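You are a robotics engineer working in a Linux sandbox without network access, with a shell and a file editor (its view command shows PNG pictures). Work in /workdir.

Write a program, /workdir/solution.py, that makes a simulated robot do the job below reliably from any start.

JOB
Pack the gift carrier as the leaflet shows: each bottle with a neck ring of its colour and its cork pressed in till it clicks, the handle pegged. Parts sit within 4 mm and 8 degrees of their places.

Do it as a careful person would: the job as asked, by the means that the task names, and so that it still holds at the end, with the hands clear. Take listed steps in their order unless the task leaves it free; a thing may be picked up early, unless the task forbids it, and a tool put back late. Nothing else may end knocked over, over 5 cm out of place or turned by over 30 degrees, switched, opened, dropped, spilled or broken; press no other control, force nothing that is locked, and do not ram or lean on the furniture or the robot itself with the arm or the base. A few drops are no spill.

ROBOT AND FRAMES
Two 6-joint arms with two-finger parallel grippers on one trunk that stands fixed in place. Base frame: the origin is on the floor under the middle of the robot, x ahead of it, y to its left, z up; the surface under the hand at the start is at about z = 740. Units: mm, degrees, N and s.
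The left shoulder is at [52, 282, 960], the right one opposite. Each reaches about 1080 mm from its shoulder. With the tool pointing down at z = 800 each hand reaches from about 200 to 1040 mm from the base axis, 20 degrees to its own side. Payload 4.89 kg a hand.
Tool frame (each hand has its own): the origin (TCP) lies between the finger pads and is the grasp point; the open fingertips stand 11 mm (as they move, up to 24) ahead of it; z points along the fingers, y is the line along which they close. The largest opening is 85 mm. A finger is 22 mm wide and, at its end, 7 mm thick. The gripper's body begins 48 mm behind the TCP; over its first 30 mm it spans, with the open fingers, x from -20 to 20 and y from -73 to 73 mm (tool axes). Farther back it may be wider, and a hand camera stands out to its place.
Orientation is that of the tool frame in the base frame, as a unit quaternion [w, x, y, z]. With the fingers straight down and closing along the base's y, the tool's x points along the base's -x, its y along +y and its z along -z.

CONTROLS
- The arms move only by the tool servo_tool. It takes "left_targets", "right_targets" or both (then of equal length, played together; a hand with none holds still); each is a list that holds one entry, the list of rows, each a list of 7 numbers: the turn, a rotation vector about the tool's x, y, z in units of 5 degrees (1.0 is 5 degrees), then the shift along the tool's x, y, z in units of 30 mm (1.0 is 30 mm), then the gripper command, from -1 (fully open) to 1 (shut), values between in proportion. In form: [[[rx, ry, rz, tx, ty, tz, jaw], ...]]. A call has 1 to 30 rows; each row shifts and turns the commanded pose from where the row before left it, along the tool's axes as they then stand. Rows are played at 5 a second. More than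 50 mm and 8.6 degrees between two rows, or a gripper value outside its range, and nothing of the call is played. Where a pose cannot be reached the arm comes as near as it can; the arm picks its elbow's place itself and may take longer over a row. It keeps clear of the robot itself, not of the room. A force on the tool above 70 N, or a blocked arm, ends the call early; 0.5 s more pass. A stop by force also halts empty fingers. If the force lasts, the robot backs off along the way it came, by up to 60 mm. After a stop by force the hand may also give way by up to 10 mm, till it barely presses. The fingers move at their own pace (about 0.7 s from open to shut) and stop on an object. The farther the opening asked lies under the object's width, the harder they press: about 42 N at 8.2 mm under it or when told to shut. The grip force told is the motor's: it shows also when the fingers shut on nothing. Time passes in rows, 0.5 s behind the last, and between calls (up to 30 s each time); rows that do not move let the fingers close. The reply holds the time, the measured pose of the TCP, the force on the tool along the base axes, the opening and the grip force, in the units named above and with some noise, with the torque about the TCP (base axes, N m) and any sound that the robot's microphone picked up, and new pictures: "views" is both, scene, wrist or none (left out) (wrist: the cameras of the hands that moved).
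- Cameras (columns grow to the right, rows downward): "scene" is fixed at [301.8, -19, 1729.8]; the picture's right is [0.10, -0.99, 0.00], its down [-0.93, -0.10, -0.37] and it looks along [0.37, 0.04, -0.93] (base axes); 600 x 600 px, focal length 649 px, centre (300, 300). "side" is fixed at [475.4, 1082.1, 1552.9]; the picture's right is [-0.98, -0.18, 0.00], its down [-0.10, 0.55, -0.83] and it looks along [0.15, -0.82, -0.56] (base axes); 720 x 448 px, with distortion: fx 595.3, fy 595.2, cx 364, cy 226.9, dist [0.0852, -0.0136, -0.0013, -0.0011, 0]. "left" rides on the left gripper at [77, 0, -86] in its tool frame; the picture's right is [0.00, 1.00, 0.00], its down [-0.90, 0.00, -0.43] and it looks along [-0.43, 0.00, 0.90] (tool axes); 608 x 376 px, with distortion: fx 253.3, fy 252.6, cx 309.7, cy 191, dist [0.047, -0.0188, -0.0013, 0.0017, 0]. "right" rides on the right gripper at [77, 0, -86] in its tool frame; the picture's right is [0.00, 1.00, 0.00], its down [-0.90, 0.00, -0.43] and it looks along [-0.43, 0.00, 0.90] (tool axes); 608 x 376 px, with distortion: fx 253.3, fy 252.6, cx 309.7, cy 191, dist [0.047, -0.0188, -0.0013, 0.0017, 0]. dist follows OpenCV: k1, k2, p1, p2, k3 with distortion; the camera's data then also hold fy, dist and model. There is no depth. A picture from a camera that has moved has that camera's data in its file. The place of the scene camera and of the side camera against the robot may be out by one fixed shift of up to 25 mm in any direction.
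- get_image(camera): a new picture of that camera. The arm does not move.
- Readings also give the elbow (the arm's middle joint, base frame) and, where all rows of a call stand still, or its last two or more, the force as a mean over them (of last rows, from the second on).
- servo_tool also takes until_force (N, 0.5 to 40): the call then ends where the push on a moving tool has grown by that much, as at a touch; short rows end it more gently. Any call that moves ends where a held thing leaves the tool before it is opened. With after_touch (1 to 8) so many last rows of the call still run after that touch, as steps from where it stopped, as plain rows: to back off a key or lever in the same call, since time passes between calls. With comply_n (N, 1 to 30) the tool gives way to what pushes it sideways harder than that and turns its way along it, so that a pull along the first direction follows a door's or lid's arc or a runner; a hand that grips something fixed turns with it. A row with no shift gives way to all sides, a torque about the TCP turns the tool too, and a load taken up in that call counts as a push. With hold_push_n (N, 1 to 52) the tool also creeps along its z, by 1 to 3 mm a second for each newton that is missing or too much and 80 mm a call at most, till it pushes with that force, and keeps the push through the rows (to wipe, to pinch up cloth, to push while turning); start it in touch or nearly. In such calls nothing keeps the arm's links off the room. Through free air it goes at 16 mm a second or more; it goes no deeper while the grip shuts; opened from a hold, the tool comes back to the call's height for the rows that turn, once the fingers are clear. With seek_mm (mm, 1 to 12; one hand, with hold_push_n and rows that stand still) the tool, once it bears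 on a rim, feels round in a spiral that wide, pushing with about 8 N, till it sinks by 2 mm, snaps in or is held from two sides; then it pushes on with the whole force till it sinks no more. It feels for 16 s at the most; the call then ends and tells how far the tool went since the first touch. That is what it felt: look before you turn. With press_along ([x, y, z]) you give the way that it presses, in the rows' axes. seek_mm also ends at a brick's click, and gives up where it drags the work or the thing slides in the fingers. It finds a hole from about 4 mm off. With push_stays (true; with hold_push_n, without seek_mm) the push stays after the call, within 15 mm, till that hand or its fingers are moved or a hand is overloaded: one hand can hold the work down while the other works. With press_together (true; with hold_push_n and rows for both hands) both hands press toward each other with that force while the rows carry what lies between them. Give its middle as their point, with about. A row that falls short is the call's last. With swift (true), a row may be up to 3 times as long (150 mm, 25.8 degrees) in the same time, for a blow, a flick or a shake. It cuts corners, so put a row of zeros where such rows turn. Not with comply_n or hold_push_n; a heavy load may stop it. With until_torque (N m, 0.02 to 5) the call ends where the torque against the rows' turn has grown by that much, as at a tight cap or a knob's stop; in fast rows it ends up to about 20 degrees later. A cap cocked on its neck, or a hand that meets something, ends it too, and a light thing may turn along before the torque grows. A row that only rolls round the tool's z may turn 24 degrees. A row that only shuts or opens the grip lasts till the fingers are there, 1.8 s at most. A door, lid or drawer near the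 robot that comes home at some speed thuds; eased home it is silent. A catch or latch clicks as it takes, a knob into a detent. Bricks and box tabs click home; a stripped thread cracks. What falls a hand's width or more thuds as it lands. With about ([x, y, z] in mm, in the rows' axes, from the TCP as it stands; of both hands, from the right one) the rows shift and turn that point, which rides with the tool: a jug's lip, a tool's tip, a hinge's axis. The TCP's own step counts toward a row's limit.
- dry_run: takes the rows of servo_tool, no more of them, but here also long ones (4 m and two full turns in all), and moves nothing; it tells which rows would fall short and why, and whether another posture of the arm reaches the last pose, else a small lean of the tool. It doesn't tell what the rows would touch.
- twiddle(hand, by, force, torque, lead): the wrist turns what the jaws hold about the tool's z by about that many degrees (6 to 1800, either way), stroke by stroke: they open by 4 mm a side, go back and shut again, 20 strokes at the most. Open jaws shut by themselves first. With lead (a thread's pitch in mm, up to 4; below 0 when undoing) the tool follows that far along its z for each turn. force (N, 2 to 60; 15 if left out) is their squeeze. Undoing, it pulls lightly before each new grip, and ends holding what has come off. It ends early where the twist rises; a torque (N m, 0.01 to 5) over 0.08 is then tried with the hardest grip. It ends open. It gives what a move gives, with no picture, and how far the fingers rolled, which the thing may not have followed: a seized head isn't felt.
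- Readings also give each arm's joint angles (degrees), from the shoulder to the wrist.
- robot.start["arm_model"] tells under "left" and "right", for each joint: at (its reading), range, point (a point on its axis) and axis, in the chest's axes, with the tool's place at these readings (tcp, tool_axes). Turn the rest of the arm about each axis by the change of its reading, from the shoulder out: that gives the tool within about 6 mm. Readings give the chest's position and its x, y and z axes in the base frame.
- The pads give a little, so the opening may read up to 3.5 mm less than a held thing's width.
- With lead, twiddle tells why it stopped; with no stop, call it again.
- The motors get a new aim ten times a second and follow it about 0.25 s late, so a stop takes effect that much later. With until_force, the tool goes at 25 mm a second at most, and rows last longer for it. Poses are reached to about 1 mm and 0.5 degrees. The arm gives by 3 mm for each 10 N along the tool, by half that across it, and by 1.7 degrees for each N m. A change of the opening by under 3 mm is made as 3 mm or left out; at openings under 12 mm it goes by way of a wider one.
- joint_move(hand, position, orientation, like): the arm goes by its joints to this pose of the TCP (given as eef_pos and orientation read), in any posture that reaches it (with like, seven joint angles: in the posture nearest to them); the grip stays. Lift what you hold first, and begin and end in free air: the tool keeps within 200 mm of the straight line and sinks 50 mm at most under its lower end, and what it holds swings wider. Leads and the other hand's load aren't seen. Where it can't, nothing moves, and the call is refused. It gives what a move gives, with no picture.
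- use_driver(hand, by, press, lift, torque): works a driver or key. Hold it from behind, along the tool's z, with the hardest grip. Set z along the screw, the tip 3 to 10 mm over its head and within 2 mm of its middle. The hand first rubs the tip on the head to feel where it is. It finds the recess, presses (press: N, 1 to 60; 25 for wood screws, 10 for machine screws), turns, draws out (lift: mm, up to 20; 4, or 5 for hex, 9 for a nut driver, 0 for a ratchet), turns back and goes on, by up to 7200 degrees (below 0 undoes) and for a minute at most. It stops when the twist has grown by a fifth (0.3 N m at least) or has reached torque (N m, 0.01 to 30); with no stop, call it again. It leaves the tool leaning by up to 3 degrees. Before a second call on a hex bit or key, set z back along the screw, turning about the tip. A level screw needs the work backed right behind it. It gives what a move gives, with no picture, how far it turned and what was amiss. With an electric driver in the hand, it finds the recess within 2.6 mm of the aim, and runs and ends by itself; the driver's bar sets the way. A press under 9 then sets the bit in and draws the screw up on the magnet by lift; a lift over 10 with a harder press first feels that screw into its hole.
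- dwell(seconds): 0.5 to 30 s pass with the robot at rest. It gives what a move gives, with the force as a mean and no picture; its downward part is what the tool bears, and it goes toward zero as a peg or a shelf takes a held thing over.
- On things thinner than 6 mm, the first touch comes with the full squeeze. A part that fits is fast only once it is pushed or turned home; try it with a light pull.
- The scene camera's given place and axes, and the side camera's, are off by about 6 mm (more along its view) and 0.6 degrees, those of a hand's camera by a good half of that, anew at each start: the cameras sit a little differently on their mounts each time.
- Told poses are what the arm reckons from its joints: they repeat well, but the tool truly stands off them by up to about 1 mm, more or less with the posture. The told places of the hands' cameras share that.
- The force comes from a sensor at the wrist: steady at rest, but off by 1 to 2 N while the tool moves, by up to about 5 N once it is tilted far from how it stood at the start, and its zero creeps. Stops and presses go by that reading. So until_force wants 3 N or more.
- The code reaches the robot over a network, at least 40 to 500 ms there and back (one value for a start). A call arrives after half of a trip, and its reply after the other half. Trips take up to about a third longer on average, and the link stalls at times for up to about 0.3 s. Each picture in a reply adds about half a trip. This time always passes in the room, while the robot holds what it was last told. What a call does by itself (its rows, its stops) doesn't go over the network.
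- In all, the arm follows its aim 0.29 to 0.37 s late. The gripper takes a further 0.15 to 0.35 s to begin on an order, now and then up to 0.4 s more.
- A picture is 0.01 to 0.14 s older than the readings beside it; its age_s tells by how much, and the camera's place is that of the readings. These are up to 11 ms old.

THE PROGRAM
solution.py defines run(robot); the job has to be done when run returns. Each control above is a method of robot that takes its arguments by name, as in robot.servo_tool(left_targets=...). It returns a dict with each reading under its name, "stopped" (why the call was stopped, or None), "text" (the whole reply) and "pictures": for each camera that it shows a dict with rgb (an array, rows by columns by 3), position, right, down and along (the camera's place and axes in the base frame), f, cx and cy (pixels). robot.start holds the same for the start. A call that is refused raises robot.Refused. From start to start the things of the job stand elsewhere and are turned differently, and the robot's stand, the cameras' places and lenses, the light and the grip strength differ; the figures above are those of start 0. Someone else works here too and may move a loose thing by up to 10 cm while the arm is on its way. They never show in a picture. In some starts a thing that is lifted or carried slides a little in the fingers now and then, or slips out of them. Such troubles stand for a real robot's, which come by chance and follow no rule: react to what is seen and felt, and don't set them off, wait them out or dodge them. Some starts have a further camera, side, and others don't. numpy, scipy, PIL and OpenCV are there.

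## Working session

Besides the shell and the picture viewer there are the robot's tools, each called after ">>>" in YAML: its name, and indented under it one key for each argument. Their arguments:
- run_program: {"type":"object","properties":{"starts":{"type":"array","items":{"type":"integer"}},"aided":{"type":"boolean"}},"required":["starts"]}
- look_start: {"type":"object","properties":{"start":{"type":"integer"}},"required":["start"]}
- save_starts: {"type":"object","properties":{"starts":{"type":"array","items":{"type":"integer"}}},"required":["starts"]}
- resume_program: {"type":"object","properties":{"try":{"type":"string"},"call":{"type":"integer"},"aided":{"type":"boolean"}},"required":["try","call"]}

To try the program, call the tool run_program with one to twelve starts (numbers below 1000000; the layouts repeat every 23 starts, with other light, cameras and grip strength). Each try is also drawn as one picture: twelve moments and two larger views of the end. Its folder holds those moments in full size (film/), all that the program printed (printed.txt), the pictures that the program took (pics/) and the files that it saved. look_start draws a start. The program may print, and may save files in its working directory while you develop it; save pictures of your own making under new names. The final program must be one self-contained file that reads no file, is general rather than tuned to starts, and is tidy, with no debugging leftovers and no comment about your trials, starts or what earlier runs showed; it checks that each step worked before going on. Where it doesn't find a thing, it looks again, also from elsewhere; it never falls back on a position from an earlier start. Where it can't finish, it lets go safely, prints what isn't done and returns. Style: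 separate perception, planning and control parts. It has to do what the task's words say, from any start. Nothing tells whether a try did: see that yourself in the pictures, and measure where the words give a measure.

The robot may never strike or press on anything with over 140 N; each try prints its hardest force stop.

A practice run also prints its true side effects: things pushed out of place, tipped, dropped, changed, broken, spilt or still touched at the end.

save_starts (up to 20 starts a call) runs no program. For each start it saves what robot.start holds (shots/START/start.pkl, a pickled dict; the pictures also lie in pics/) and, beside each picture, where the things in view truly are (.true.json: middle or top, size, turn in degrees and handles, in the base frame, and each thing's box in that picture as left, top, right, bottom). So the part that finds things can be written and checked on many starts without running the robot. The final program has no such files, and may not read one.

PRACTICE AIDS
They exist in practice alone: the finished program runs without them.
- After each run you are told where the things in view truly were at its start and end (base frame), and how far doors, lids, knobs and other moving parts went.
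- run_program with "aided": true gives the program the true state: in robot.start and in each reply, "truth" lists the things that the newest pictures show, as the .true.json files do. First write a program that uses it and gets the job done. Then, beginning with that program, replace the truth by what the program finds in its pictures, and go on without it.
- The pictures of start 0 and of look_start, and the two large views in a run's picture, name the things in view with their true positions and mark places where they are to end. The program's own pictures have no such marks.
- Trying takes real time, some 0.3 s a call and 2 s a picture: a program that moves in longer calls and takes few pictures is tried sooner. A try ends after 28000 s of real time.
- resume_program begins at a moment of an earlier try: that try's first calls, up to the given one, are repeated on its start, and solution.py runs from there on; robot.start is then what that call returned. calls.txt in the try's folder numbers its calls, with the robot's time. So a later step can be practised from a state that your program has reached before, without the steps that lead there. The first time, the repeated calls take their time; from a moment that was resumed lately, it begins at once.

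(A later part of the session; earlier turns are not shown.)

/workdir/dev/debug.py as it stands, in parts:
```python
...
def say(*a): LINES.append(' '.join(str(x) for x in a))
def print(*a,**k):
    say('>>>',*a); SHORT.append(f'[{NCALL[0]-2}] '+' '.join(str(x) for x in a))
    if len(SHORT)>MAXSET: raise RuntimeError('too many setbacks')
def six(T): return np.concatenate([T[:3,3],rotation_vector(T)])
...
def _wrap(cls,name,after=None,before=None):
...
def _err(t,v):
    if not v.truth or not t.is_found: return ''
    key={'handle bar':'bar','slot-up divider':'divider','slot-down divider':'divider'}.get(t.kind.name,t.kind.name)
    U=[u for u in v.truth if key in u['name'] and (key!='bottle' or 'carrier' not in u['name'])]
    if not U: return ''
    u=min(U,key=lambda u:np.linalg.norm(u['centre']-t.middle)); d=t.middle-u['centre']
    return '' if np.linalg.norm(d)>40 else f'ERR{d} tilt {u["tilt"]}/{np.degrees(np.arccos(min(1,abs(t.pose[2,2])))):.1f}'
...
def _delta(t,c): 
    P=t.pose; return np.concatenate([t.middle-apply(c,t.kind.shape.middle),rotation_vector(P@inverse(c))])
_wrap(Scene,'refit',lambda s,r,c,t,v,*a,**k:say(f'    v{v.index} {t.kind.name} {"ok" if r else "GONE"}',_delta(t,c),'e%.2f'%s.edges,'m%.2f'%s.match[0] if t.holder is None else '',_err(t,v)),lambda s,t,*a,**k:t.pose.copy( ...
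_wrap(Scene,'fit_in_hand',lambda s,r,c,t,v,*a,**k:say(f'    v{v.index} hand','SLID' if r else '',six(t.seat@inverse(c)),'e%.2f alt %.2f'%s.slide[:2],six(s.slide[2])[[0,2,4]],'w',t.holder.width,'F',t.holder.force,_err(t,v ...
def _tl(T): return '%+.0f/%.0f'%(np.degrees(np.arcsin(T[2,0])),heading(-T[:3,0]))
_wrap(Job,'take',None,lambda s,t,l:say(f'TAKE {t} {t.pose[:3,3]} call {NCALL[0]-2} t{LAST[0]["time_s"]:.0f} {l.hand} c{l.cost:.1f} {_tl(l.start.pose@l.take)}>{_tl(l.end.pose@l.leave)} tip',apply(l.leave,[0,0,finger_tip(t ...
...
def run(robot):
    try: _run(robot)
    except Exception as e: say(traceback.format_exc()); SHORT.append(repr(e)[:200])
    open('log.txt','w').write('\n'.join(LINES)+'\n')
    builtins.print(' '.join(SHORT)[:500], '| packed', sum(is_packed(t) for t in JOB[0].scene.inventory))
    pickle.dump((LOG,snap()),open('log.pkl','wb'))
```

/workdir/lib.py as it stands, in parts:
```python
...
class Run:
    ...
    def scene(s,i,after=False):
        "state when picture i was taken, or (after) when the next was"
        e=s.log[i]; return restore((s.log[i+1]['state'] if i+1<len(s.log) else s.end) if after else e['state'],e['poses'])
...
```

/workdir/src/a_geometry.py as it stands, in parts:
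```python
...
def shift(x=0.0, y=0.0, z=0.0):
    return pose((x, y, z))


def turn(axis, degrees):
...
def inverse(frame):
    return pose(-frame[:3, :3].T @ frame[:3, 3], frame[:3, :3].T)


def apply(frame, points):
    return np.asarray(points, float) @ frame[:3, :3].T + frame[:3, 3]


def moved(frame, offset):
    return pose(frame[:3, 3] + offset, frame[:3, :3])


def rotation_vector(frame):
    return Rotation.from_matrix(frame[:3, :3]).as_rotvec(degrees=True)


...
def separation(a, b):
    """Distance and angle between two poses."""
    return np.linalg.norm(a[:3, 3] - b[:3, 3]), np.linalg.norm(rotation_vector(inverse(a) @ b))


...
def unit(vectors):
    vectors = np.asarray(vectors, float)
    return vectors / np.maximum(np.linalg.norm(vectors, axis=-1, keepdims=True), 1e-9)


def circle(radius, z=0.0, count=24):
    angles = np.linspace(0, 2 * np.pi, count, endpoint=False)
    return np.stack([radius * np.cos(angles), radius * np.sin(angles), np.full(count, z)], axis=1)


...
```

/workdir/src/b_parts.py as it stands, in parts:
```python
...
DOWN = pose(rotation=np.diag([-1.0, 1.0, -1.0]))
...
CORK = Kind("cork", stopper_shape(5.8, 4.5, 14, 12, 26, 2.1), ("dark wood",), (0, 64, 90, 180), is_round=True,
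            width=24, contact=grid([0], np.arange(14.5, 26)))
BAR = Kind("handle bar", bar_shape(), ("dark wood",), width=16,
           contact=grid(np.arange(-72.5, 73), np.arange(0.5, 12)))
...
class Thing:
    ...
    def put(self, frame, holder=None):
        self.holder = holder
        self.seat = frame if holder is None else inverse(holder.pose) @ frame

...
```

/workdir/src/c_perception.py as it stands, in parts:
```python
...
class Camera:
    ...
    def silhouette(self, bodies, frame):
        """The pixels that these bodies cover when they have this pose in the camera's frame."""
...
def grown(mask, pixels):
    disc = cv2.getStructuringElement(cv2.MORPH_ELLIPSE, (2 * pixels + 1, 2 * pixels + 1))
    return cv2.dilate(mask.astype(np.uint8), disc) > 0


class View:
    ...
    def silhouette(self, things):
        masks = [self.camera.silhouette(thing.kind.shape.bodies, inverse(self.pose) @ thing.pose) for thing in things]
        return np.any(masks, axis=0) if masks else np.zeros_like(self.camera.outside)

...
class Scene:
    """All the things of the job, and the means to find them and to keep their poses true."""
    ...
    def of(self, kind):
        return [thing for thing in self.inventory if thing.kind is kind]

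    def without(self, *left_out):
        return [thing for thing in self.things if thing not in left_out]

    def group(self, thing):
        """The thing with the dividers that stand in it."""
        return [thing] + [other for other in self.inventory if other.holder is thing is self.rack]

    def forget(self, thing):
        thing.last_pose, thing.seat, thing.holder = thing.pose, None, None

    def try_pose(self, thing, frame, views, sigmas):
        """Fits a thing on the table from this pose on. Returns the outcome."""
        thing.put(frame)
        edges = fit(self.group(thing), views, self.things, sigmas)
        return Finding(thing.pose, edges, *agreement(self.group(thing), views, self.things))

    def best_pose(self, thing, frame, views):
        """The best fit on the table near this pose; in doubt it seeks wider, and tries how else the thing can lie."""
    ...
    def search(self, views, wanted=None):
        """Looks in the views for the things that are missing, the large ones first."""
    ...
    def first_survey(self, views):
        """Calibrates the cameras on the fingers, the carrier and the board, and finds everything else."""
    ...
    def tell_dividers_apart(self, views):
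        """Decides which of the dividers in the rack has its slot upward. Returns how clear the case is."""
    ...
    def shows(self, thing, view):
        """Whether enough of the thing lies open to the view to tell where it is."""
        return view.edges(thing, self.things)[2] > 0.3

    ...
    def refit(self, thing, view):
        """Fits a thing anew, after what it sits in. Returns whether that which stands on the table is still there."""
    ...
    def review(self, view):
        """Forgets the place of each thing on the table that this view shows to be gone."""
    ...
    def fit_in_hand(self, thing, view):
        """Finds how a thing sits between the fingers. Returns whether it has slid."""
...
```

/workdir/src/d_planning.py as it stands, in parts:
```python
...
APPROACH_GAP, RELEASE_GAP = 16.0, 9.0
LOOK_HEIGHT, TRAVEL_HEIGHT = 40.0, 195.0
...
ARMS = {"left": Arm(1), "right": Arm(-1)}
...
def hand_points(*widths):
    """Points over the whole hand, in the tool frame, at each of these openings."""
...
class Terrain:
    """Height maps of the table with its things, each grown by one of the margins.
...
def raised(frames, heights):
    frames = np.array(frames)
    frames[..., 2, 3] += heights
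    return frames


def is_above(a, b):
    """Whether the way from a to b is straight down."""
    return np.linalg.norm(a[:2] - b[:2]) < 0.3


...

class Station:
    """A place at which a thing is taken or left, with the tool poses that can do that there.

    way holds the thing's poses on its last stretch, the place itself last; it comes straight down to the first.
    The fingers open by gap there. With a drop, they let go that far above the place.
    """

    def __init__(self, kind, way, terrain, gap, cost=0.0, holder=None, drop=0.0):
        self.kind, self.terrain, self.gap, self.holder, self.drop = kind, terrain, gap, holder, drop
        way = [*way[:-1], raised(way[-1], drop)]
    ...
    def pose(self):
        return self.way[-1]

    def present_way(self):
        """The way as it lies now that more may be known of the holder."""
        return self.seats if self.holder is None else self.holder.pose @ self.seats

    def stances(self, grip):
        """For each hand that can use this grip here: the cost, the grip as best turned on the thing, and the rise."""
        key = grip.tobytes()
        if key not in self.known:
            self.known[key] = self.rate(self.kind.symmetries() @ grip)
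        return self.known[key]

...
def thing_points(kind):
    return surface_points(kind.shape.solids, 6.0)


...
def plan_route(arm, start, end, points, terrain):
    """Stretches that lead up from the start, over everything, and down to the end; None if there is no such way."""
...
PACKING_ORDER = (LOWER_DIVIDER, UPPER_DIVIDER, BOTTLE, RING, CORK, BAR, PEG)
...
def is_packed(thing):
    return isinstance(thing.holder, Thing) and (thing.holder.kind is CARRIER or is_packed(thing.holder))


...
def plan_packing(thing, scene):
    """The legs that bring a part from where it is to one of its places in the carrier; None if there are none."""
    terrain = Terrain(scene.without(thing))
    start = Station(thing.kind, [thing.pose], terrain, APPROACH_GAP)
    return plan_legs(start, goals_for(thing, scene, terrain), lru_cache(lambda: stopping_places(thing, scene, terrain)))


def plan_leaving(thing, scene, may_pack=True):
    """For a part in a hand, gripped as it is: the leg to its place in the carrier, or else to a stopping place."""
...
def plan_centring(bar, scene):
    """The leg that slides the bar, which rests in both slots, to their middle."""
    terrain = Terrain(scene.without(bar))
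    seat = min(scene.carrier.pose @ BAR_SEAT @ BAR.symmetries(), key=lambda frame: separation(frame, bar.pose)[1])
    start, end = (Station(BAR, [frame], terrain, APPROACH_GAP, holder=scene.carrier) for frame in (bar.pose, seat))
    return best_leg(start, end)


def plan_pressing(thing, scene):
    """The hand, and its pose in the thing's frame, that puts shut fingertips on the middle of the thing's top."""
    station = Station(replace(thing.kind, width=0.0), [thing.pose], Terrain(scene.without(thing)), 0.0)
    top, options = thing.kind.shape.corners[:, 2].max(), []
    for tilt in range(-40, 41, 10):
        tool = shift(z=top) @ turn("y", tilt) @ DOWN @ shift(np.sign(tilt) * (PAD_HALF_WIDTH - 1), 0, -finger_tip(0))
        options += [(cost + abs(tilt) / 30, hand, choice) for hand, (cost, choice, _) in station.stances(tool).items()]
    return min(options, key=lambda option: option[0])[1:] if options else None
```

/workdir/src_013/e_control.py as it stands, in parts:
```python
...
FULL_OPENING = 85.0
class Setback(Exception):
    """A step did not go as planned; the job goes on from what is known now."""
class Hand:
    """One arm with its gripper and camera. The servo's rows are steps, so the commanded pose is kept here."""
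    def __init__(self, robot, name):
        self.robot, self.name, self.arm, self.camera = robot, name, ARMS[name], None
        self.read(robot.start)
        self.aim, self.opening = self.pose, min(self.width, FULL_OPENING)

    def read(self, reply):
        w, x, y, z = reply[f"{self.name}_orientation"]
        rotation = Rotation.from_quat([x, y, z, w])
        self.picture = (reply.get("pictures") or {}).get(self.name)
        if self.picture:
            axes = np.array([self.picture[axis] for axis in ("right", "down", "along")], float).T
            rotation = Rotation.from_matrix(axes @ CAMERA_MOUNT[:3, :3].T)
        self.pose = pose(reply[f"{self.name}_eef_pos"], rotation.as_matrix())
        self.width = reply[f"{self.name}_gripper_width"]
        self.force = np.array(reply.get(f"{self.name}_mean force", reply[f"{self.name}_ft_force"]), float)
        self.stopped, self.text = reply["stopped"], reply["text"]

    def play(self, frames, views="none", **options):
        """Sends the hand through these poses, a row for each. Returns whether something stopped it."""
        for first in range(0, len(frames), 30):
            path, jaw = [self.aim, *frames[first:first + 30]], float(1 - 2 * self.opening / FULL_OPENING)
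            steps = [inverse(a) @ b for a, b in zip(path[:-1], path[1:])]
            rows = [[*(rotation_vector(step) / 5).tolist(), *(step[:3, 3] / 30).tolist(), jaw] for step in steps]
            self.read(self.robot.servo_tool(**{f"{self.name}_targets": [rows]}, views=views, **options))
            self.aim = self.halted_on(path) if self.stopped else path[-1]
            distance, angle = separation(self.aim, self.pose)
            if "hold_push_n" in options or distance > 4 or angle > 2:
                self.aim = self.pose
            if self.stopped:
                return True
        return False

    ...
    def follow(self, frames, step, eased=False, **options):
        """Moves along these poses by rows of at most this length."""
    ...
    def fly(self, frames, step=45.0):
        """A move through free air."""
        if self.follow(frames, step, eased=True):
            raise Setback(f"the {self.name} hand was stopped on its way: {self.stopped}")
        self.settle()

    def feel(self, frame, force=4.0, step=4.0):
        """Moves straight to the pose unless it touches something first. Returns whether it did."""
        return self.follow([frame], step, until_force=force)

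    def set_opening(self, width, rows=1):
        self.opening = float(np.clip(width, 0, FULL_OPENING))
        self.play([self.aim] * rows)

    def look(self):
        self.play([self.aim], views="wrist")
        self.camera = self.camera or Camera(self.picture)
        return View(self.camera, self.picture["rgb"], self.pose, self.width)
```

View /workdir/start0/pics/000_scene.png

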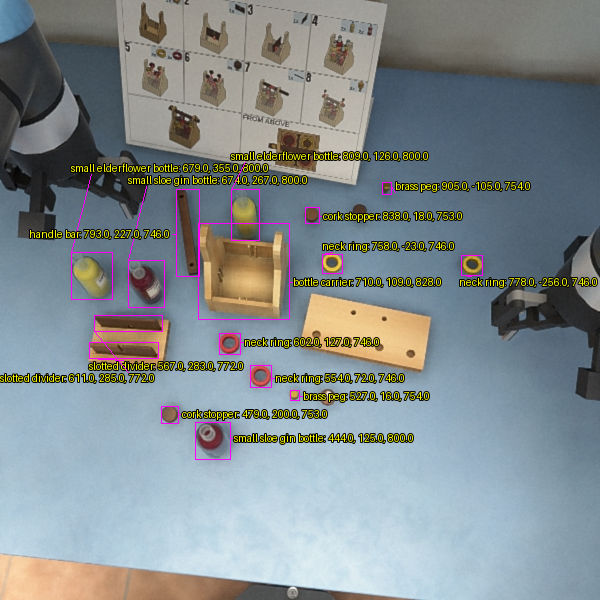

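```bash
cd /workdir && python3 - <<'EOF'
import re
p='src/c_perception.py'; s=open(p).read()
s=s.replace('''        thing.put(frame)
        edges = fit(self.group(thing), views, self.things, sigmas)
''','''        thing.put(frame)
        if thing.kind.is_round and abs(frame[2, 2]) > 0.9:
            sigmas = sigmas[:5] + (0.05,)
        edges = fit(self.group(thing), views, self.things, sigmas)
''')
open(p,'w').write(s)

p='src/d_planning.py'; s=open(p).read()
s=s.replace('''    """The hand, and its pose in the thing's frame, that puts shut fingertips on the middle of the thing's top."""''','''    """The hand, and its pose in the thing's frame, that puts shut fingertips on the middle of the thing's top."""''')
open(p,'w').write(s)

p='src/e_control.py'; s=open(p).read()
s=s.replace('''        self.robot, self.name, self.arm, self.camera = robot, name, ARMS[name], None
''','''        self.robot, self.name, self.arm, self.camera, self.heard = robot, name, ARMS[name], None, ""
''')
s=s.replace('''        self.stopped, self.text = reply["stopped"], reply["text"]
''','''        self.stopped = reply["stopped"]
        self.heard += str(reply.get("heard", ""))
''')
s=s.replace('''            self.read(self.robot.servo_tool(**{f"{self.name}_targets": [rows]}, views=views, **options))
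''','''            try:
                self.read(self.robot.servo_tool(**{f"{self.name}_targets": [rows]}, views=views, **options))
            except self.robot.Refused as refusal:
                raise Setback(f"a move of the {self.name} hand was refused: {refusal}") from refusal
''')
s=s.replace('''    def set_opening(self, width, rows=1):
        self.opening = float(np.clip(width, 0, FULL_OPENING))
        self.play([self.aim] * rows)
''','''    def resting_force(self):
        self.play([self.aim] * 3)
        return self.force

    def push(self, frame):
        """Like feel, for what gives way so easily that only the force at rest tells of it."""
        way, before = unit(frame[:3, 3] - self.aim[:3, 3]), self.resting_force()
        return self.feel(frame, step=3) or (before - self.resting_force()) @ way > 1.5

    def press_down(self, depth):
        """Presses straight down, harder and harder, till something snaps in. Returns whether that was heard."""
        self.heard, end = "", raised(self.aim, -depth)
        for force in (20, 40):
            if not self.feel(end, force, step=2) or "snap" in self.heard:
                return "snap" in self.heard
        self.play([self.aim] * 10, hold_push_n=52, press_along=(-self.aim[2, :3]).tolist())
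        return "snap" in self.heard

    def set_opening(self, width):
        self.opening = float(np.clip(width, 0, FULL_OPENING))
        self.play([self.aim])
''')
open(p,'w').write(s)
EOF
cat > src/f_job.py <<'EOF'


# ======================================================================================
# The job
# ======================================================================================

SURVEY = [(480, 380, 15), (720, 400, 20), (850, 270, 0), (780, 230, -80), (780, 70, -15), (620, 60, 70), (520, 70, -10)]
SURVEY_HEIGHT = 1040.0
CENTRING_TOLERANCE = 0.9


def probes(kind):
    """Offsets in the part's frame at which to try a seat or slot, the likeliest first."""
    if kind.is_round:
        return np.vstack([np.zeros(3), circle(2.0, count=6), circle(3.8, count=10)])
    if kind is BAR:
        return [(0, y, z) for y, z in ((0, 0), (0, 2), (0, -2), (2, 0), (-2, 0), (0, 4))]
    offsets = itertools.product(np.arange(-2.4, 2.5, 0.8), (-1.0, 0.0, 1.0), [0.0])
    return sorted(offsets, key=lambda offset: np.hypot(offset[0], 1.7 * offset[1]))


class Job:
    def __init__(self, robot):
        self.hands = {name: Hand(robot, name) for name in ARMS}
        self.scene = Scene()
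        self.chance = np.random.default_rng(0)

    # ---- Getting about ----

    def held_by(self, hand):
        return next((thing for thing in self.scene.things if thing.holder is hand), None)

    def bulk(self, hand):
        """Points over the hand and what it holds, and the terrain that they have to stay clear of."""
        load, points = self.held_by(hand), hand_points(round(hand.width))
        if load:
            points = np.vstack([points, apply(load.seat, thing_points(load.kind))])
        return points, Terrain(self.scene.without(load))

    def move(self, hand, goal):
        if max(separation(hand.aim, goal)) < 2:
            return
        route = plan_route(hand.arm, hand.aim, goal, *self.bulk(hand))
        if route is None:
            raise Setback(f"there is no route for the {hand.name} hand")
        for frames in route:
            hand.fly(frames)

    def go(self, hand, goal):
        """Moves one hand, once the other is out of its way."""
        for other in self.hands.values():
            if other is not hand:
                self.move(other, other.arm.parking)
        self.move(hand, goal)

    # ---- Looking ----

    def viewpoints(self, scatter=0.0):
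        """Hands and poses from which, all together, the whole table shows."""
        spots = np.array(SURVEY) + scatter * self.chance.uniform(-1, 1, (len(SURVEY), 3)) * (60, 60, 50)
        return [(hand, shift(x, y * hand.arm.side, SURVEY_HEIGHT) @ turn("z", yaw * hand.arm.side) @ DOWN)
                for hand in self.hands.values() for x, y, yaw in spots]

    def views_from(self, viewpoints):
        """A view from each of the viewpoints that can be reached."""
        for hand, frame in viewpoints:
            load, (points, terrain) = self.held_by(hand), self.bulk(hand)
            frame = raised(frame, terrain.rise(frame, points, TRAVEL_HEIGHT))
            if plan_route(hand.arm, hand.aim, frame, points, terrain) is not None:
                self.go(hand, frame)
                if not load and hand.opening < FULL_OPENING:
                    hand.set_opening(FULL_OPENING)
                view = hand.look()
                if load:
                    view.blind |= grown(view.silhouette([load]), 6)
                yield view

    def survey(self):
        for hand in self.hands.values():
            hand.fly([raised(hand.aim, max(0.0, SURVEY_HEIGHT + 20 - hand.aim[2, 3])), hand.arm.parking])
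        views = list(self.views_from(self.viewpoints()))
        self.scene.first_survey(views)
        if self.scene.rack.is_found:
            self.scene.tell_dividers_apart(views)

    def find_missing(self):
        """Looks for what is missing, first near where it was last, then all over and from elsewhere."""
        for scatter in (0.0, 1.0):
            spots = [thing.last_pose[:3, 3] for thing in self.scene.missing if thing.last_pose is not None]
            viewpoints, views = self.viewpoints(scatter), []
            if spots:
                viewpoints.sort(key=lambda viewpoint: np.linalg.norm(viewpoint[1][:3, 3] - spots[0]))
            for view in self.views_from(viewpoints):
                views.append(view)
                self.scene.review(view)
                if len(views) % 3 == 0 or len(views) == len(viewpoints):
                    self.scene.search(views)
                    if not self.scene.missing:
                        return

    def watch(self, thing, view):
        """Fits a thing anew in a view; it is a setback if the thing is gone or has moved far."""
        root, before = thing, thing.pose
        while root.holder is not None:
            root = root.holder
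        if not self.scene.refit(thing, view):
            self.scene.forget(root)
            raise Setback(f"the {root} is not where it was")
        distance, angle = separation(before, thing.pose)
        if distance > 8 or angle > 10:
            raise Setback(f"the {root} has moved")

    # ---- Taking a part ----

    def grasp(self, thing, leg):
        """Comes down on a part, looking twice on the way, and shuts the fingers on it."""
        hand, width, missing = self.hands[leg.hand], thing.kind.width, self.scene.missing
        self.go(hand, raised(thing.pose @ leg.take, leg.lift))
        hand.set_opening(width + APPROACH_GAP)
        view = hand.look()
        self.watch(thing, view)
        self.scene.review(view)
        if self.scene.missing != missing:
            raise Setback(f"the {self.scene.missing[0]} is not where it was")
        hand.fly([raised(thing.pose @ leg.take, height) for height in (leg.lift, LOOK_HEIGHT)])
        self.watch(thing, hand.look())
        tool = thing.pose @ leg.take
        hand.fly([raised(tool, LOOK_HEIGHT - 5)])
        if hand.feel(tool):
            if hand.pose[2, 3] > tool[2, 3] + 3:
                raise Setback(f"the fingers met something on the way to the {thing}")
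            hand.fly([raised(hand.aim, 1)])
        hand.set_opening(0)
        if abs(hand.width - width) > max(2.0, 0.15 * width):
            hand.set_opening(width + APPROACH_GAP)
            raise Setback(f"the fingers missed the {thing}")
        thing.holder, thing.seat = hand, between_pads(thing, hand.pose, leg.take)

    def take(self, thing, leg):
        self.grasp(thing, leg)
        thing.holder.fly([raised(thing.holder.aim, 20)], 8)

    def check_grip(self, thing):
        if thing.holder.width < 0.6 * thing.kind.width:
            self.scene.forget(thing)
            raise Setback(f"the {thing} has slipped out of the fingers")

    # ---- Leaving a part ----

    def sight(self, thing, station):
        """Looks how the part sits in the hand and where its place is. Returns the tool's poses for the way there."""
        view = thing.holder.look()
        self.check_grip(thing)
        if self.scene.fit_in_hand(thing, view):
            raise Setback(f"the {thing} has slid in the fingers")
        if station.holder:
            self.watch(station.holder, view)
        return station.present_way() @ inverse(thing.seat)

    def leave(self, thing, leg):
        """Carries a held part to the leg's end, and lets go of it there."""
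        hand, station = thing.holder, leg.end
        rise = station.stances(leg.leave)[hand.name][2]
        thing.seat = thing.seat @ leg.take @ inverse(leg.leave)
        self.go(hand, raised(station.present_way()[0] @ inverse(thing.seat), rise))
        tools = self.sight(thing, station)
        hand.fly([raised(tools[0], rise), raised(tools[0], min(rise, station.headroom))])
        is_level = not is_above(station.way[-2], station.pose)
        for stage in range(1 if is_level else len(tools) - 1):
            if hand.feel(tools[stage], step=5 if stage == 0 else 3):
                raise Setback(f"the {thing} met something on the way to its place")
            tools = self.sight(thing, station)
            hand.fly([tools[stage]], 2)
        hand.heard = ""
        (self.thread if is_level else self.lower)(thing, station)
        self.release(thing, station)

    def lower(self, thing, station):
        """Lowers a part into its seat; where it lands on an edge, it is lifted and tried a little aside."""
        hand, (above, seat) = thing.holder, station.present_way()[-2:]
        tolerance = 0.0 if station.drop else min(12.0, 0.4 * (above[2, 3] - seat[2, 3]))
        for offset in probes(thing.kind):
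            tool = seat @ shift(*offset) @ inverse(thing.seat)
            if any(offset):
                hand.fly([raised(hand.aim, 2.5), raised(tool, hand.aim[2, 3] + 2.5 - tool[2, 3])], 3)
            has_landed = hand.feel(raised(tool, 0 if station.drop else -3), step=1.5)
            self.check_grip(thing)
            if not has_landed or thing.pose[2, 3] - seat[2, 3] < tolerance:
                return
        raise Setback(f"the {thing} does not go into its place")

    def thread(self, bar, station):
        """Pushes the bar through the one slot and into the other; after a setback it is drawn out again."""
        hand = bar.holder
        trail = [hand.aim]
        try:
            for stage in range(1, len(station.way)):
                tools = self.sight(bar, station) if stage > 1 else station.present_way() @ inverse(bar.seat)
                for offset in probes(BAR):
                    start, end = (moved(tool, bar.pose[:3, :3] @ offset) for tool in tools[stage - 1:stage + 1])
                    hand.fly([start], 2)
                    if not hand.push(end):
                        break
                    self.check_grip(bar)
                    hand.fly([start], 3)
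                else:
                    raise Setback("the handle bar does not go through its slots")
                trail.append(hand.aim)
        except Setback:
            if bar.holder is hand:
                hand.follow(trail[::-1], 4)
            raise

    def release(self, thing, station):
        hand, seat = thing.holder, raised(station.present_way()[-1], -station.drop)
        offset = thing.pose[:3, 3] - seat[:3, 3]
        hand.set_opening(thing.kind.width + RELEASE_GAP)
        thing.put(moved(seat, offset.clip(-1.5, 1.5) * (1, 1, 0)), station.holder)
        thing.is_home = is_packed(thing) and (thing.kind not in (CORK, BAR) or "snap" in hand.heard)
        hand.fly([raised(hand.aim, LOOK_HEIGHT)], 15)
        self.watch(thing, hand.look())

    # ---- Bringing a part home ----

    def press_in(self, cork):
        """Presses a cork, which stands in its bottle, with the shut fingertips till it clicks."""
        plan = plan_pressing(cork, self.scene)
        if plan is None:
            raise Setback(f"the {cork} cannot be reached to press it")
        hand, tips = self.hands[plan[0]], plan[1]
        hand.set_opening(0)
        self.go(hand, raised(cork.pose @ tips, LOOK_HEIGHT))
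        self.watch(cork, hand.look())
        tool = cork.pose @ tips
        hand.fly([raised(tool, LOOK_HEIGHT), raised(tool, 10)], 10)
        cork.is_home = hand.press_down(10 + 22)
        hand.fly([raised(tool, LOOK_HEIGHT)], 10)
        if not cork.is_home:
            raise Setback(f"the {cork} has not clicked")

    def centre(self, bar):
        """Slides the bar along its slots till there is room for a peg at both ends."""
        leg, carrier = plan_centring(bar, self.scene), self.scene.carrier
        if leg is None:
            raise Setback(f"the {bar} cannot be reached to centre it")
        self.grasp(bar, leg)
        hand = bar.holder
        try:
            for _ in range(3):
                view = hand.look()
                self.scene.fit_in_hand(bar, view)
                self.watch(carrier, view)
                excess = apply(inverse(carrier.pose), bar.middle)[0]
                if abs(excess) < 0.6 or hand.feel(moved(hand.aim, -excess * carrier.pose[:3, 0]), 6, step=2):
                    break
        finally:
            hand.set_opening(BAR.width + RELEASE_GAP)
            bar.holder, bar.seat = carrier, in_slots(leg.end.seats[-1], inverse(leg.end.pose) @ bar.pose)
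        hand.fly([raised(hand.aim, LOOK_HEIGHT)], 15)
        self.watch(bar, hand.look())
        bar.is_home = abs(bar.seat[0, 3]) < CENTRING_TOLERANCE

    # ---- The steps of the leaflet ----

    def advance(self, waiting):
        """Takes one of the waiting parts one leg farther, or home."""
        for thing in waiting:
            if isinstance(thing.holder, Hand):
                self.check_grip(thing)
        if self.scene.missing:
            self.find_missing()
        if not self.scene.carrier.is_found:
            raise Setback("the carrier cannot be found")
        for thing in waiting:
            if isinstance(thing.holder, Hand):
                leg = plan_leaving(thing, self.scene)
                if leg is None:
                    raise Setback(f"there is no place for the {thing}")
                return self.leave(thing, leg)
            if is_packed(thing):
                return self.press_in(thing) if thing.kind is CORK else self.centre(thing)
        for thing in waiting:
            legs = thing.is_found and plan_packing(thing, self.scene)
            if legs:
                self.take(thing, legs[0])
                return self.leave(thing, legs[0])
        raise Setback(f"the {waiting[0]} cannot be {'reached' if waiting[0].is_found else 'found'}")

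    def pack(self, kind):
        """Packs all the parts of a kind. Returns whether that worked."""
        for _ in range(6 + 4 * len(self.scene.of(kind))):
            waiting = [thing for thing in self.scene.of(kind) if not thing.is_home]
            if not waiting:
                return True
            try:
                self.advance(waiting)
            except Setback as setback:
                print(f"Setback: {setback}.")
        return False


def run(robot):
    job = Job(robot)
    job.survey()
    for kind in PACKING_ORDER:
        if not job.pack(kind):
            break
    for hand in job.hands.values():
        job.move(hand, hand.arm.parking)
EOF
python3 - <<'EOF'
p='/workdir/src/d_planning.py'; s=open(p).read()
s=s.replace('''class Station:
''','''def between_pads(thing, tool, grip):
    """The thing's pose in the tool frame once the pads, which were to take this grip, have squared it."""
    found = inverse(tool) @ thing.pose
    seat = turn("y", rotation_vector(found @ grip)[1]) @ inverse(grip)
    return moved(seat, (apply(found, thing.kind.shape.middle) - apply(seat, thing.kind.shape.middle)) * (1, 0, 1))


class Station:
''')
open(p,'w').write(s)
p='/workdir/src/f_job.py'; s=open(p).read()
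s=s.replace('''        hand = bar.holder
        try:
            for _ in range(3):
                view = hand.look()
                self.scene.fit_in_hand(bar, view)
                self.watch(carrier, view)
                excess = apply(inverse(carrier.pose), bar.middle)[0]
                if abs(excess) < 0.6 or hand.feel(moved(hand.aim, -excess * carrier.pose[:3, 0]), 6, step=2):
                    break
        finally:
            hand.set_opening(BAR.width + RELEASE_GAP)
            bar.holder, bar.seat = carrier, in_slots(leg.end.seats[-1], inverse(leg.end.pose) @ bar.pose)
''','''        hand, place = bar.holder, carrier.pose
        try:
            for _ in range(3):
                view = hand.look()
                self.scene.fit_in_hand(bar, view)
                self.watch(carrier, view)
                place = carrier.pose
                excess = apply(inverse(place), bar.middle)[0]
                if abs(excess) < 0.6 or hand.feel(moved(hand.aim, -excess * place[:3, 0]), 6, step=2):
                    break
        finally:
            excess = apply(inverse(place), bar.middle)[0]
            hand.set_opening(BAR.width + RELEASE_GAP)
            bar.holder, bar.seat = carrier, shift(excess) @ leg.end.seats[-1]
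''')
open(p,'w').write(s)

p='/workdir/dev/debug.py'; s=open(p).read()
a=s.index("_wrap(Scene,'refit'"); b=s.index("def _tl(T)")
s=s[:a]+'''FITS=[]; _fit=fit
def fit(group,views,others,sigmas,axes=None):
    r=_fit(group,views,others,sigmas,axes); FITS.append((r,group[0].seat.copy())); return r
FOUND=[]
_wrap(Scene,'best_pose',lambda s,r,c,*a:FOUND.append(r))
def _refit(s,r,c,t,v):
    q=('e%.2f c%.2f'%(FOUND[-1].edges,FOUND[-1].colour) if len(FOUND)>c[2] else 'unseen') if t.holder is None else ('e%.2f'%FITS[-1][0] if len(FITS)>c[1] and np.allclose(FITS[-1][1],t.seat) else 'unseen')
    say(f'    v{v.index} {t.kind.name} {"ok" if r else "GONE"}',_delta(t,c[0]),q,_err(t,v))
_wrap(Scene,'refit',_refit,lambda s,t,*a,**k:(t.pose.copy(),len(FITS),len(FOUND)))
def _inhand(s,r,c,t,v):
    if len(FITS)==c[1]: return say(f'    v{v.index} hand unseen')
    say(f'    v{v.index} hand','SLID' if r else '',six(t.seat@inverse(c[0])),'e%.2f alt %.2f'%(FITS[-2][0],FITS[-1][0]),six(FITS[-1][1]@inverse(c[0]))[[0,2,4]],'w',t.holder.width,'F',t.holder.force,_err(t,v))
_wrap(Scene,'fit_in_hand',_inhand,lambda s,t,*a,**k:(t.seat.copy(),len(FITS)))
_wrap(Scene,'search',lambda s,r,c,views,*a:say('  search',len(views),[(str(t),np.round(t.middle).tolist(),round(t.pose[2,2],1)) if t.is_found else str(t) for t in c] if len(c)<4 else s.missing and [str(t) for t in s.missing]),lambda s,*a:s.missing)
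_wrap(Hand,'push',lambda s,r,c,*a:say('    push','BLOCKED' if r else 'ok','F',s.force,'M',(s.torque*1000).round().astype(int)))
_wrap(Hand,'press_down',lambda s,r,c,*a:say('    press',r,s.heard,'F',s.force))
_wrap(Job,'press_in',None,lambda s,t:say(f'PRESS call {NCALL[0]-2}'))
_wrap(Job,'centre',lambda s,r,c,t:say('  centred',six(t.seat)),lambda s,t:say(f'CENTRE call {NCALL[0]-2}'))
'''+s[b:]
s=s.replace("sum(is_packed(t) for t in JOB[0].scene.inventory))","sum(is_packed(t) for t in JOB[0].scene.inventory),'home',sum(t.is_home for t in JOB[0].scene.inventory))")
open(p,'w').write(s)
EOF
sh mk.sh && export OMP_NUM_THREADS=1 OPENBLAS_NUM_THREADS=1 && time python3 t8.py
```

```text
 0 32s miss [] div 0.13 near fing 0.92 0.93 err max 0.9  divider | lea 0.84/4 car 0.97/7 boa 0.97/7 rac 0.96/5 bot 0.55/3 han 0.85/5 rin 0.95/4 cor 0.75/3U peg 0.62/4 E 0.80 0.86
 1 39s miss [] div 0.10 near fing 0.88 0.93 | lea 0.80/6 car 0.97/11 boa 0.97/10 rac 0.97/6 bot 0.58/5 han 0.84/9 rin 0.87/6 cor 0.76/5 peg 0.65/8 E 0.75 0.80
 2 34s miss [] div 0.11 near fing 0.94 0.94 err max 1.4 n bottle | lea 0.82/1 car 0.96/7 boa 0.97/8 rac 0.96/6 bot 0.57/2 han 0.77/7 rin 0.95/6 cor 0.77/3 peg 0.61/6 E 0.85 0.92
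 3 32s miss [] div 0.08 near fing 0.94 0.94 err max 1.3  divider | lea 0.85/2 car 0.97/6 boa 0.97/9 rac 0.97/6 bot 0.58/2 han 0.85/8 rin 0.96/4 cor 0.70/5 peg 0.78/7 E 0.82 0.88
 4 34s miss [] div 0.09 near fing 0.91 0.86 err max 1.6 rass peg | lea 0.88/1 car 0.96/7 boa 0.97/6 rac 0.96/7 bot 0.62/3 han 0.77/5 rin 0.90/6 cor 0.71/5L peg 0.61/5 E 0.72 0.90
 5 33s miss [] div 0.13 near fing 0.93 0.94 err max 1.5 n bottle | lea 0.84/1 car 0.98/7 boa 0.97/7 rac 0.98/6 bot 0.64/3 han 0.85/4 rin 0.95/4 cor 0.77/5l peg 0.75/3 E 0.83 0.88
 6 40s miss [] div 0.11 near fing 0.91 0.94 err max 1.4 ndle bar | lea 0.86/6 car 0.97/12 boa 0.97/8 rac 0.97/9 bot 0.59/7 han 0.85/8 rin 0.92/6 cor 0.78/6 peg 0.70/8 E 0.75 0.87
 7 32s miss [] div 0.07 near fing 0.86 0.94 err max 1.1 n bottle | lea 0.77/3 car 0.95/7 boa 0.97/9 rac 0.95/6 bot 0.67/3 han 0.82/8 rin 0.89/3 cor 0.71/5 peg 0.72/5 E 0.76 0.91
 8 38s miss [] div 0.11 near fing 0.94 0.93 err max 1.4 rass peg | lea 0.85/5 car 0.97/12 boa 0.97/9 rac 0.97/9 bot 0.62/5 han 0.81/10 rin 0.95/6 cor 0.75/5 peg 0.72/10 E 0.82 0.84
 9 40s miss [] div 0.12 near fing 0.94 0.95 err max 1.2 r bottle | lea 0.85/6 car 0.97/10 boa 0.97/9 rac 0.96/8 bot 0.67/6 han 0.83/6 rin 0.94/6 cor 0.81/7 peg 0.71/8 E 0.75 0.73
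10 40s miss [] div 0.06 near fing 0.93 0.95 err max 1.7 n bottle | lea 0.87/5 car 0.96/9 boa 0.97/11 rac 0.96/8 bot 0.57/7 han 0.79/11 rin 0.92/6 cor 0.76/9 peg 0.63/6 E 0.79 0.82
11 44s miss [] div 0.11 near fing 0.93 0.94 err max 1.7 r bottle | lea 0.79/8 car 0.96/7 boa 0.97/9 rac 0.96/7 bot 0.52/5 han 0.87/9 rin 0.89/3 cor 0.79/5 peg 0.71/5 E 0.76 0.76
12 41s miss [] div 0.17 near fing 0.93 0.94 err max 1.0 ndle bar | lea 0.84/5 car 0.97/11 boa 0.97/11 rac 0.96/7 bot 0.64/6 han 0.84/9 rin 0.95/6 cor 0.79/5 peg 0.73/6 E 0.84 0.84
13 41s miss [] div 0.09 near fing 0.92 0.93 | lea 0.86/4 car 0.97/7 boa 0.97/14 rac 0.96/8 bot 0.56/6 han 0.84/11 rin 0.94/6 cor 0.75/8 peg 0.71/5 E 0.74 0.88
14 39s miss [] div 0.09 near fing 0.95 0.94 | lea 0.80/5 car 0.96/11 boa 0.97/10 rac 0.97/8 bot 0.56/6 han 0.83/10 rin 0.93/5 cor 0.74/7 peg 0.62/6 E 0.83 0.88
15 40s miss [] div 0.11 near fing 0.86 0.93 | lea 0.85/5 car 0.96/10 boa 0.97/11 rac 0.96/8 bot 0.65/4 han 0.82/9 rin 0.94/6 cor 0.73/6 peg 0.72/7 E 0.71 0.71
16 39s miss [] div 0.17 near fing 0.92 0.92 err max 2.3 r bottle | lea 0.87/3 car 0.95/7 boa 0.97/13 rac 0.97/7 bot 0.55/4 han 0.80/11 rin 0.94/7 cor 0.78/8 peg 0.70/9 E 0.78 0.78
17 42s miss [] div 0.16 near fing 0.95 0.94 | lea 0.83/5 car 0.97/8 boa 0.97/10 rac 0.96/6 bot 0.70/4 han 0.84/11 rin 0.95/5 cor 0.79/5U peg 0.71/5 E 0.83 0.85
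18 40s miss [] div 0.14 near fing 0.94 0.95 | lea 0.85/5 car 0.97/6 boa 0.97/13 rac 0.96/7 bot 0.57/3 han 0.80/13 rin 0.91/5 cor 0.79/7 peg 0.72/6 E 0.84 0.40
19 39s miss [] div 0.09 near fing 0.95 0.95 | lea 0.86/4 car 0.97/7 boa 0.94/13 rac 0.97/7 bot 0.57/2 han 0.82/8 rin 0.92/5 cor 0.76/6 peg 0.69/8 E 0.81 0.89
20 41s miss [] div 0.12 near fing 0.90 0.93 | lea 0.78/6 car 0.96/9 boa 0.97/13 rac 0.96/8 bot 0.61/5 han 0.84/9 rin 0.93/6 cor 0.77/5 peg 0.72/8 E 0.80 0.79
21 43s miss [] div 0.11 near fing 0.88 0.93 err max 2.0 n bottle | lea 0.89/6 car 0.97/11 boa 0.97/11 rac 0.96/8 bot 0.63/5 han 0.86/10 rin 0.92/6 cor 0.76/5 peg 0.71/6 E 0.73 0.75
22 41s miss [] div 0.12 near fing 0.94 0.94 err max 3.3 r bottle | lea 0.87/5 car 0.97/10 boa 0.97/12 rac 0.96/8 bot 0.63/4 han 0.82/9 rin 0.95/8 cor 0.82/6 peg 0.74/6 E 0.77 0.81
real	7m51.839s
user	14m26.743s
sys	0m38.993s
```

>>> run_program:
  starts: [1,15,18,20]
  aided: true

```text
start 1: the program ran to its end; ended at 500 s after 180 calls; force stops 0; side effects: none; picture: runs/014_start1/film.png
truly, at the start (base frame, mm): 
truly, at the end (base frame, mm): bottle carrier middle [784.0, 65.0, 828.0], turned -91.0 degrees; slotted divider middle [784.0, 65.0, 774.0], turned 89.0 degrees; slotted divider middle [784.0, 66.0, 774.0], turned 179.0 degrees; small sloe gin bottle middle [580.0, 156.0, 800.0], turned 102.0 degrees; neck ring middle [861.0, -171.0, 746.0], turned 135.0 degrees; small sloe gin bottle middle [759.0, 43.0, 808.0], turned 111.0 degrees; neck ring middle [524.0, 74.0, 746.0], turned 69.0 degrees; small elderflower bottle middle [907.0, 93.0, 800.0], turned 1.0 degrees; neck ring middle [910.0, 149.0, 746.0], turned -79.0 degrees; small elderflower bottle middle [712.0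, 352.0, 800.0], turned 156.0 degrees; neck ring middle [548.0, -49.0, 746.0], turned 37.0 degrees; handle bar middle [789.0, -316.0, 746.0], turned -167.0 degrees; brass peg middle [941.0, -67.0, 754.0], turned -8.0 degrees; brass peg middle [632.0, -69.0, 754.0], turned -37.0 degrees; cork stopper middle [695.0, 6.0, 753.0], turned 151.0 degrees; cork stopper middle [967.0, -14.0, 753.0], turned -63.0 degrees
[108] Setback: the red bottle is not where it was. [119] Setback: the red bottle is not where it was. [133] Setback: the red bottle is not where it was. [144] Setback: the red bottle is not where it was. [158] Setback: the red bottle is not where it was. [169] Setback: the red bottle is not where it was. [180] Setback: the red bottle is not where it was. RuntimeError('too many setbacks') | packed 3 home 3

start 15: the program ran to its end; ended at 1144 s after 477 calls; force stops 0; side effects: none; picture: runs/014_start15/film.png
truly, at the start (base frame, mm): 
truly, at the end (base frame, mm): bottle carrier middle [827.0, 109.0, 828.0], turned -80.0 degrees; slotted divider middle [827.0, 109.0, 774.0], turned -80.0 degrees; slotted divider middle [827.0, 109.0, 774.0], turned -170.0 degrees; small sloe gin bottle middle [848.0, 139.0, 808.0], turned 115.0 degrees; neck ring middle [809.0, 81.0, 844.0], turned 144.0 degrees; small sloe gin bottle middle [808.0, 81.0, 808.0], turned 81.0 degrees; neck ring middle [848.0, 140.0, 844.0], turned 59.0 degrees; small elderflower bottle middle [858.0, 89.0, 808.0], turned 43.0 degrees; neck ring middle [800.0, 130.0, 844.0], turned 33.0 degrees; small elderflower bottle middle [799.0, 130.0, 808.0], turned -55.0 degrees; neck ring middle [858.0, 88.0, 844.0], turned -58.0 degrees; handle bar middle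 [827.0, 109.0, 898.0], turned 100.0 degrees; brass peg middle [673.0, 68.0, 754.0], turned 54.0 degrees; brass peg middle [756.0, 5.0, 754.0], turned 76.0 degrees; cork stopper middle [808.0, 81.0, 868.0], turned 77.0 degrees; cork stopper middle [799.0, 130.0, 868.0], turned 163.0 degrees
[144] Setback: the yellow bottle has slid in the fingers. [314] Setback: the cork has slid in the fingers. [461] Setback: the peg has moved. [466] Setback: the peg is not where it was. [477] Setback: the peg cannot be reached. [477] Setback: the peg cannot be reached. [477] Setback: the peg cannot be reached. RuntimeError('too many setbacks') | packed 15 home 15

start 18: the program ran to its end; ended at 676 s after 234 calls; force stops 0; side effects: none; picture: runs/014_start18/film.png
truly, at the start (base frame, mm): 
truly, at the end (base frame, mm): bottle carrier middle [823.0, 230.0, 828.0], turned -92.0 degrees; slotted divider middle [823.0, 231.0, 774.0], turned -92.0 degrees; slotted divider middle [823.0, 231.0, 774.0], turned -2.0 degrees; small sloe gin bottle middle [797.0, 205.0, 808.0], turned -73.0 degrees; neck ring middle [715.0, -52.0, 746.0], turned 132.0 degrees; small sloe gin bottle middle [849.0, 254.0, 808.0], turned 127.0 degrees; neck ring middle [873.0, 392.0, 746.0], turned 130.0 degrees; small elderflower bottle middle [959.0, 364.0, 761.0], turned -22.0 degrees; neck ring middle [1008.0, -127.0, 746.0], turned -165.0 degrees; small elderflower bottle middle [924.0, 203.0, 800.0], turned -7.0 degrees; neck ring middle [731.0, 181.0, 746.0], turned -68.0 degrees; handle bar middle [936.0, -8.0, 746.0], turned -94.0 degrees; brass peg middle [596.0, -94.0, 754.0], turned 10.0 degrees; brass peg middle [716.0, 123.0, 754.0], turned -1.0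 degrees; cork stopper middle [637.0, -112.0, 753.0], turned -83.0 degrees; cork stopper middle [668.0, 13.0, 753.0], turned 5.0 degrees
[138] Setback: the left hand was stopped on its way: stopped in row 5 (left hand): the held thing left the tool; the commanded pose is now the measured one. [138] Setback: the yellow bottle has slipped out of the fingers. [157] Setback: the yellow bottle is not where it was. [181] Setback: the yellow bottle is not where it was. [208] Setback: the fingers missed the yellow bottle. [214] Setback: the yellow bottle is not where it was. [234] Setback: the yellow bottle has moved. RuntimeError('too m | packed 4 home 4

start 20: the program ran to its end; ended at 1186 s after 497 calls; force stops 0; side effects: none; picture: runs/014_start20/film.png
truly, at the start (base frame, mm): 
truly, at the end (base frame, mm): bottle carrier middle [797.0, 162.0, 828.0], turned 97.0 degrees; slotted divider middle [797.0, 162.0, 774.0], turned 97.0 degrees; slotted divider middle [797.0, 162.0, 774.0], turned 7.0 degrees; small sloe gin bottle middle [774.0, 132.0, 808.0], turned 169.0 degrees; neck ring middle [774.0, 132.0, 844.0], turned -36.0 degrees; small sloe gin bottle middle [819.0, 189.0, 808.0], turned 92.0 degrees; neck ring middle [819.0, 188.0, 844.0], turned -31.0 degrees; small elderflower bottle middle [826.0, 142.0, 808.0], turned -159.0 degrees; neck ring middle [768.0, 185.0, 844.0], turned 160.0 degrees; small elderflower bottle middle [769.0, 184.0, 808.0], turned 99.0 degrees; neck ring middle [826.0, 142.0, 844.0], turned -169.0 degrees; handle bar middle [797.0, 162.0, 898.0], turned -84.0 degrees; brass peg middle [804.0, 97.0, 903.0], turned 173.0 degrees; brass peg middle [790.0, 227.0, 903.0], turned 159.0 degrees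; cork stopper middle [769.0, 184.0, 868.0], turned -77.0 degrees; cork stopper middle [774.0, 132.0, 868.0], turned -24.0 degrees
[465] Setback: the peg has slid in the fingers. | packed 17 home 17
```

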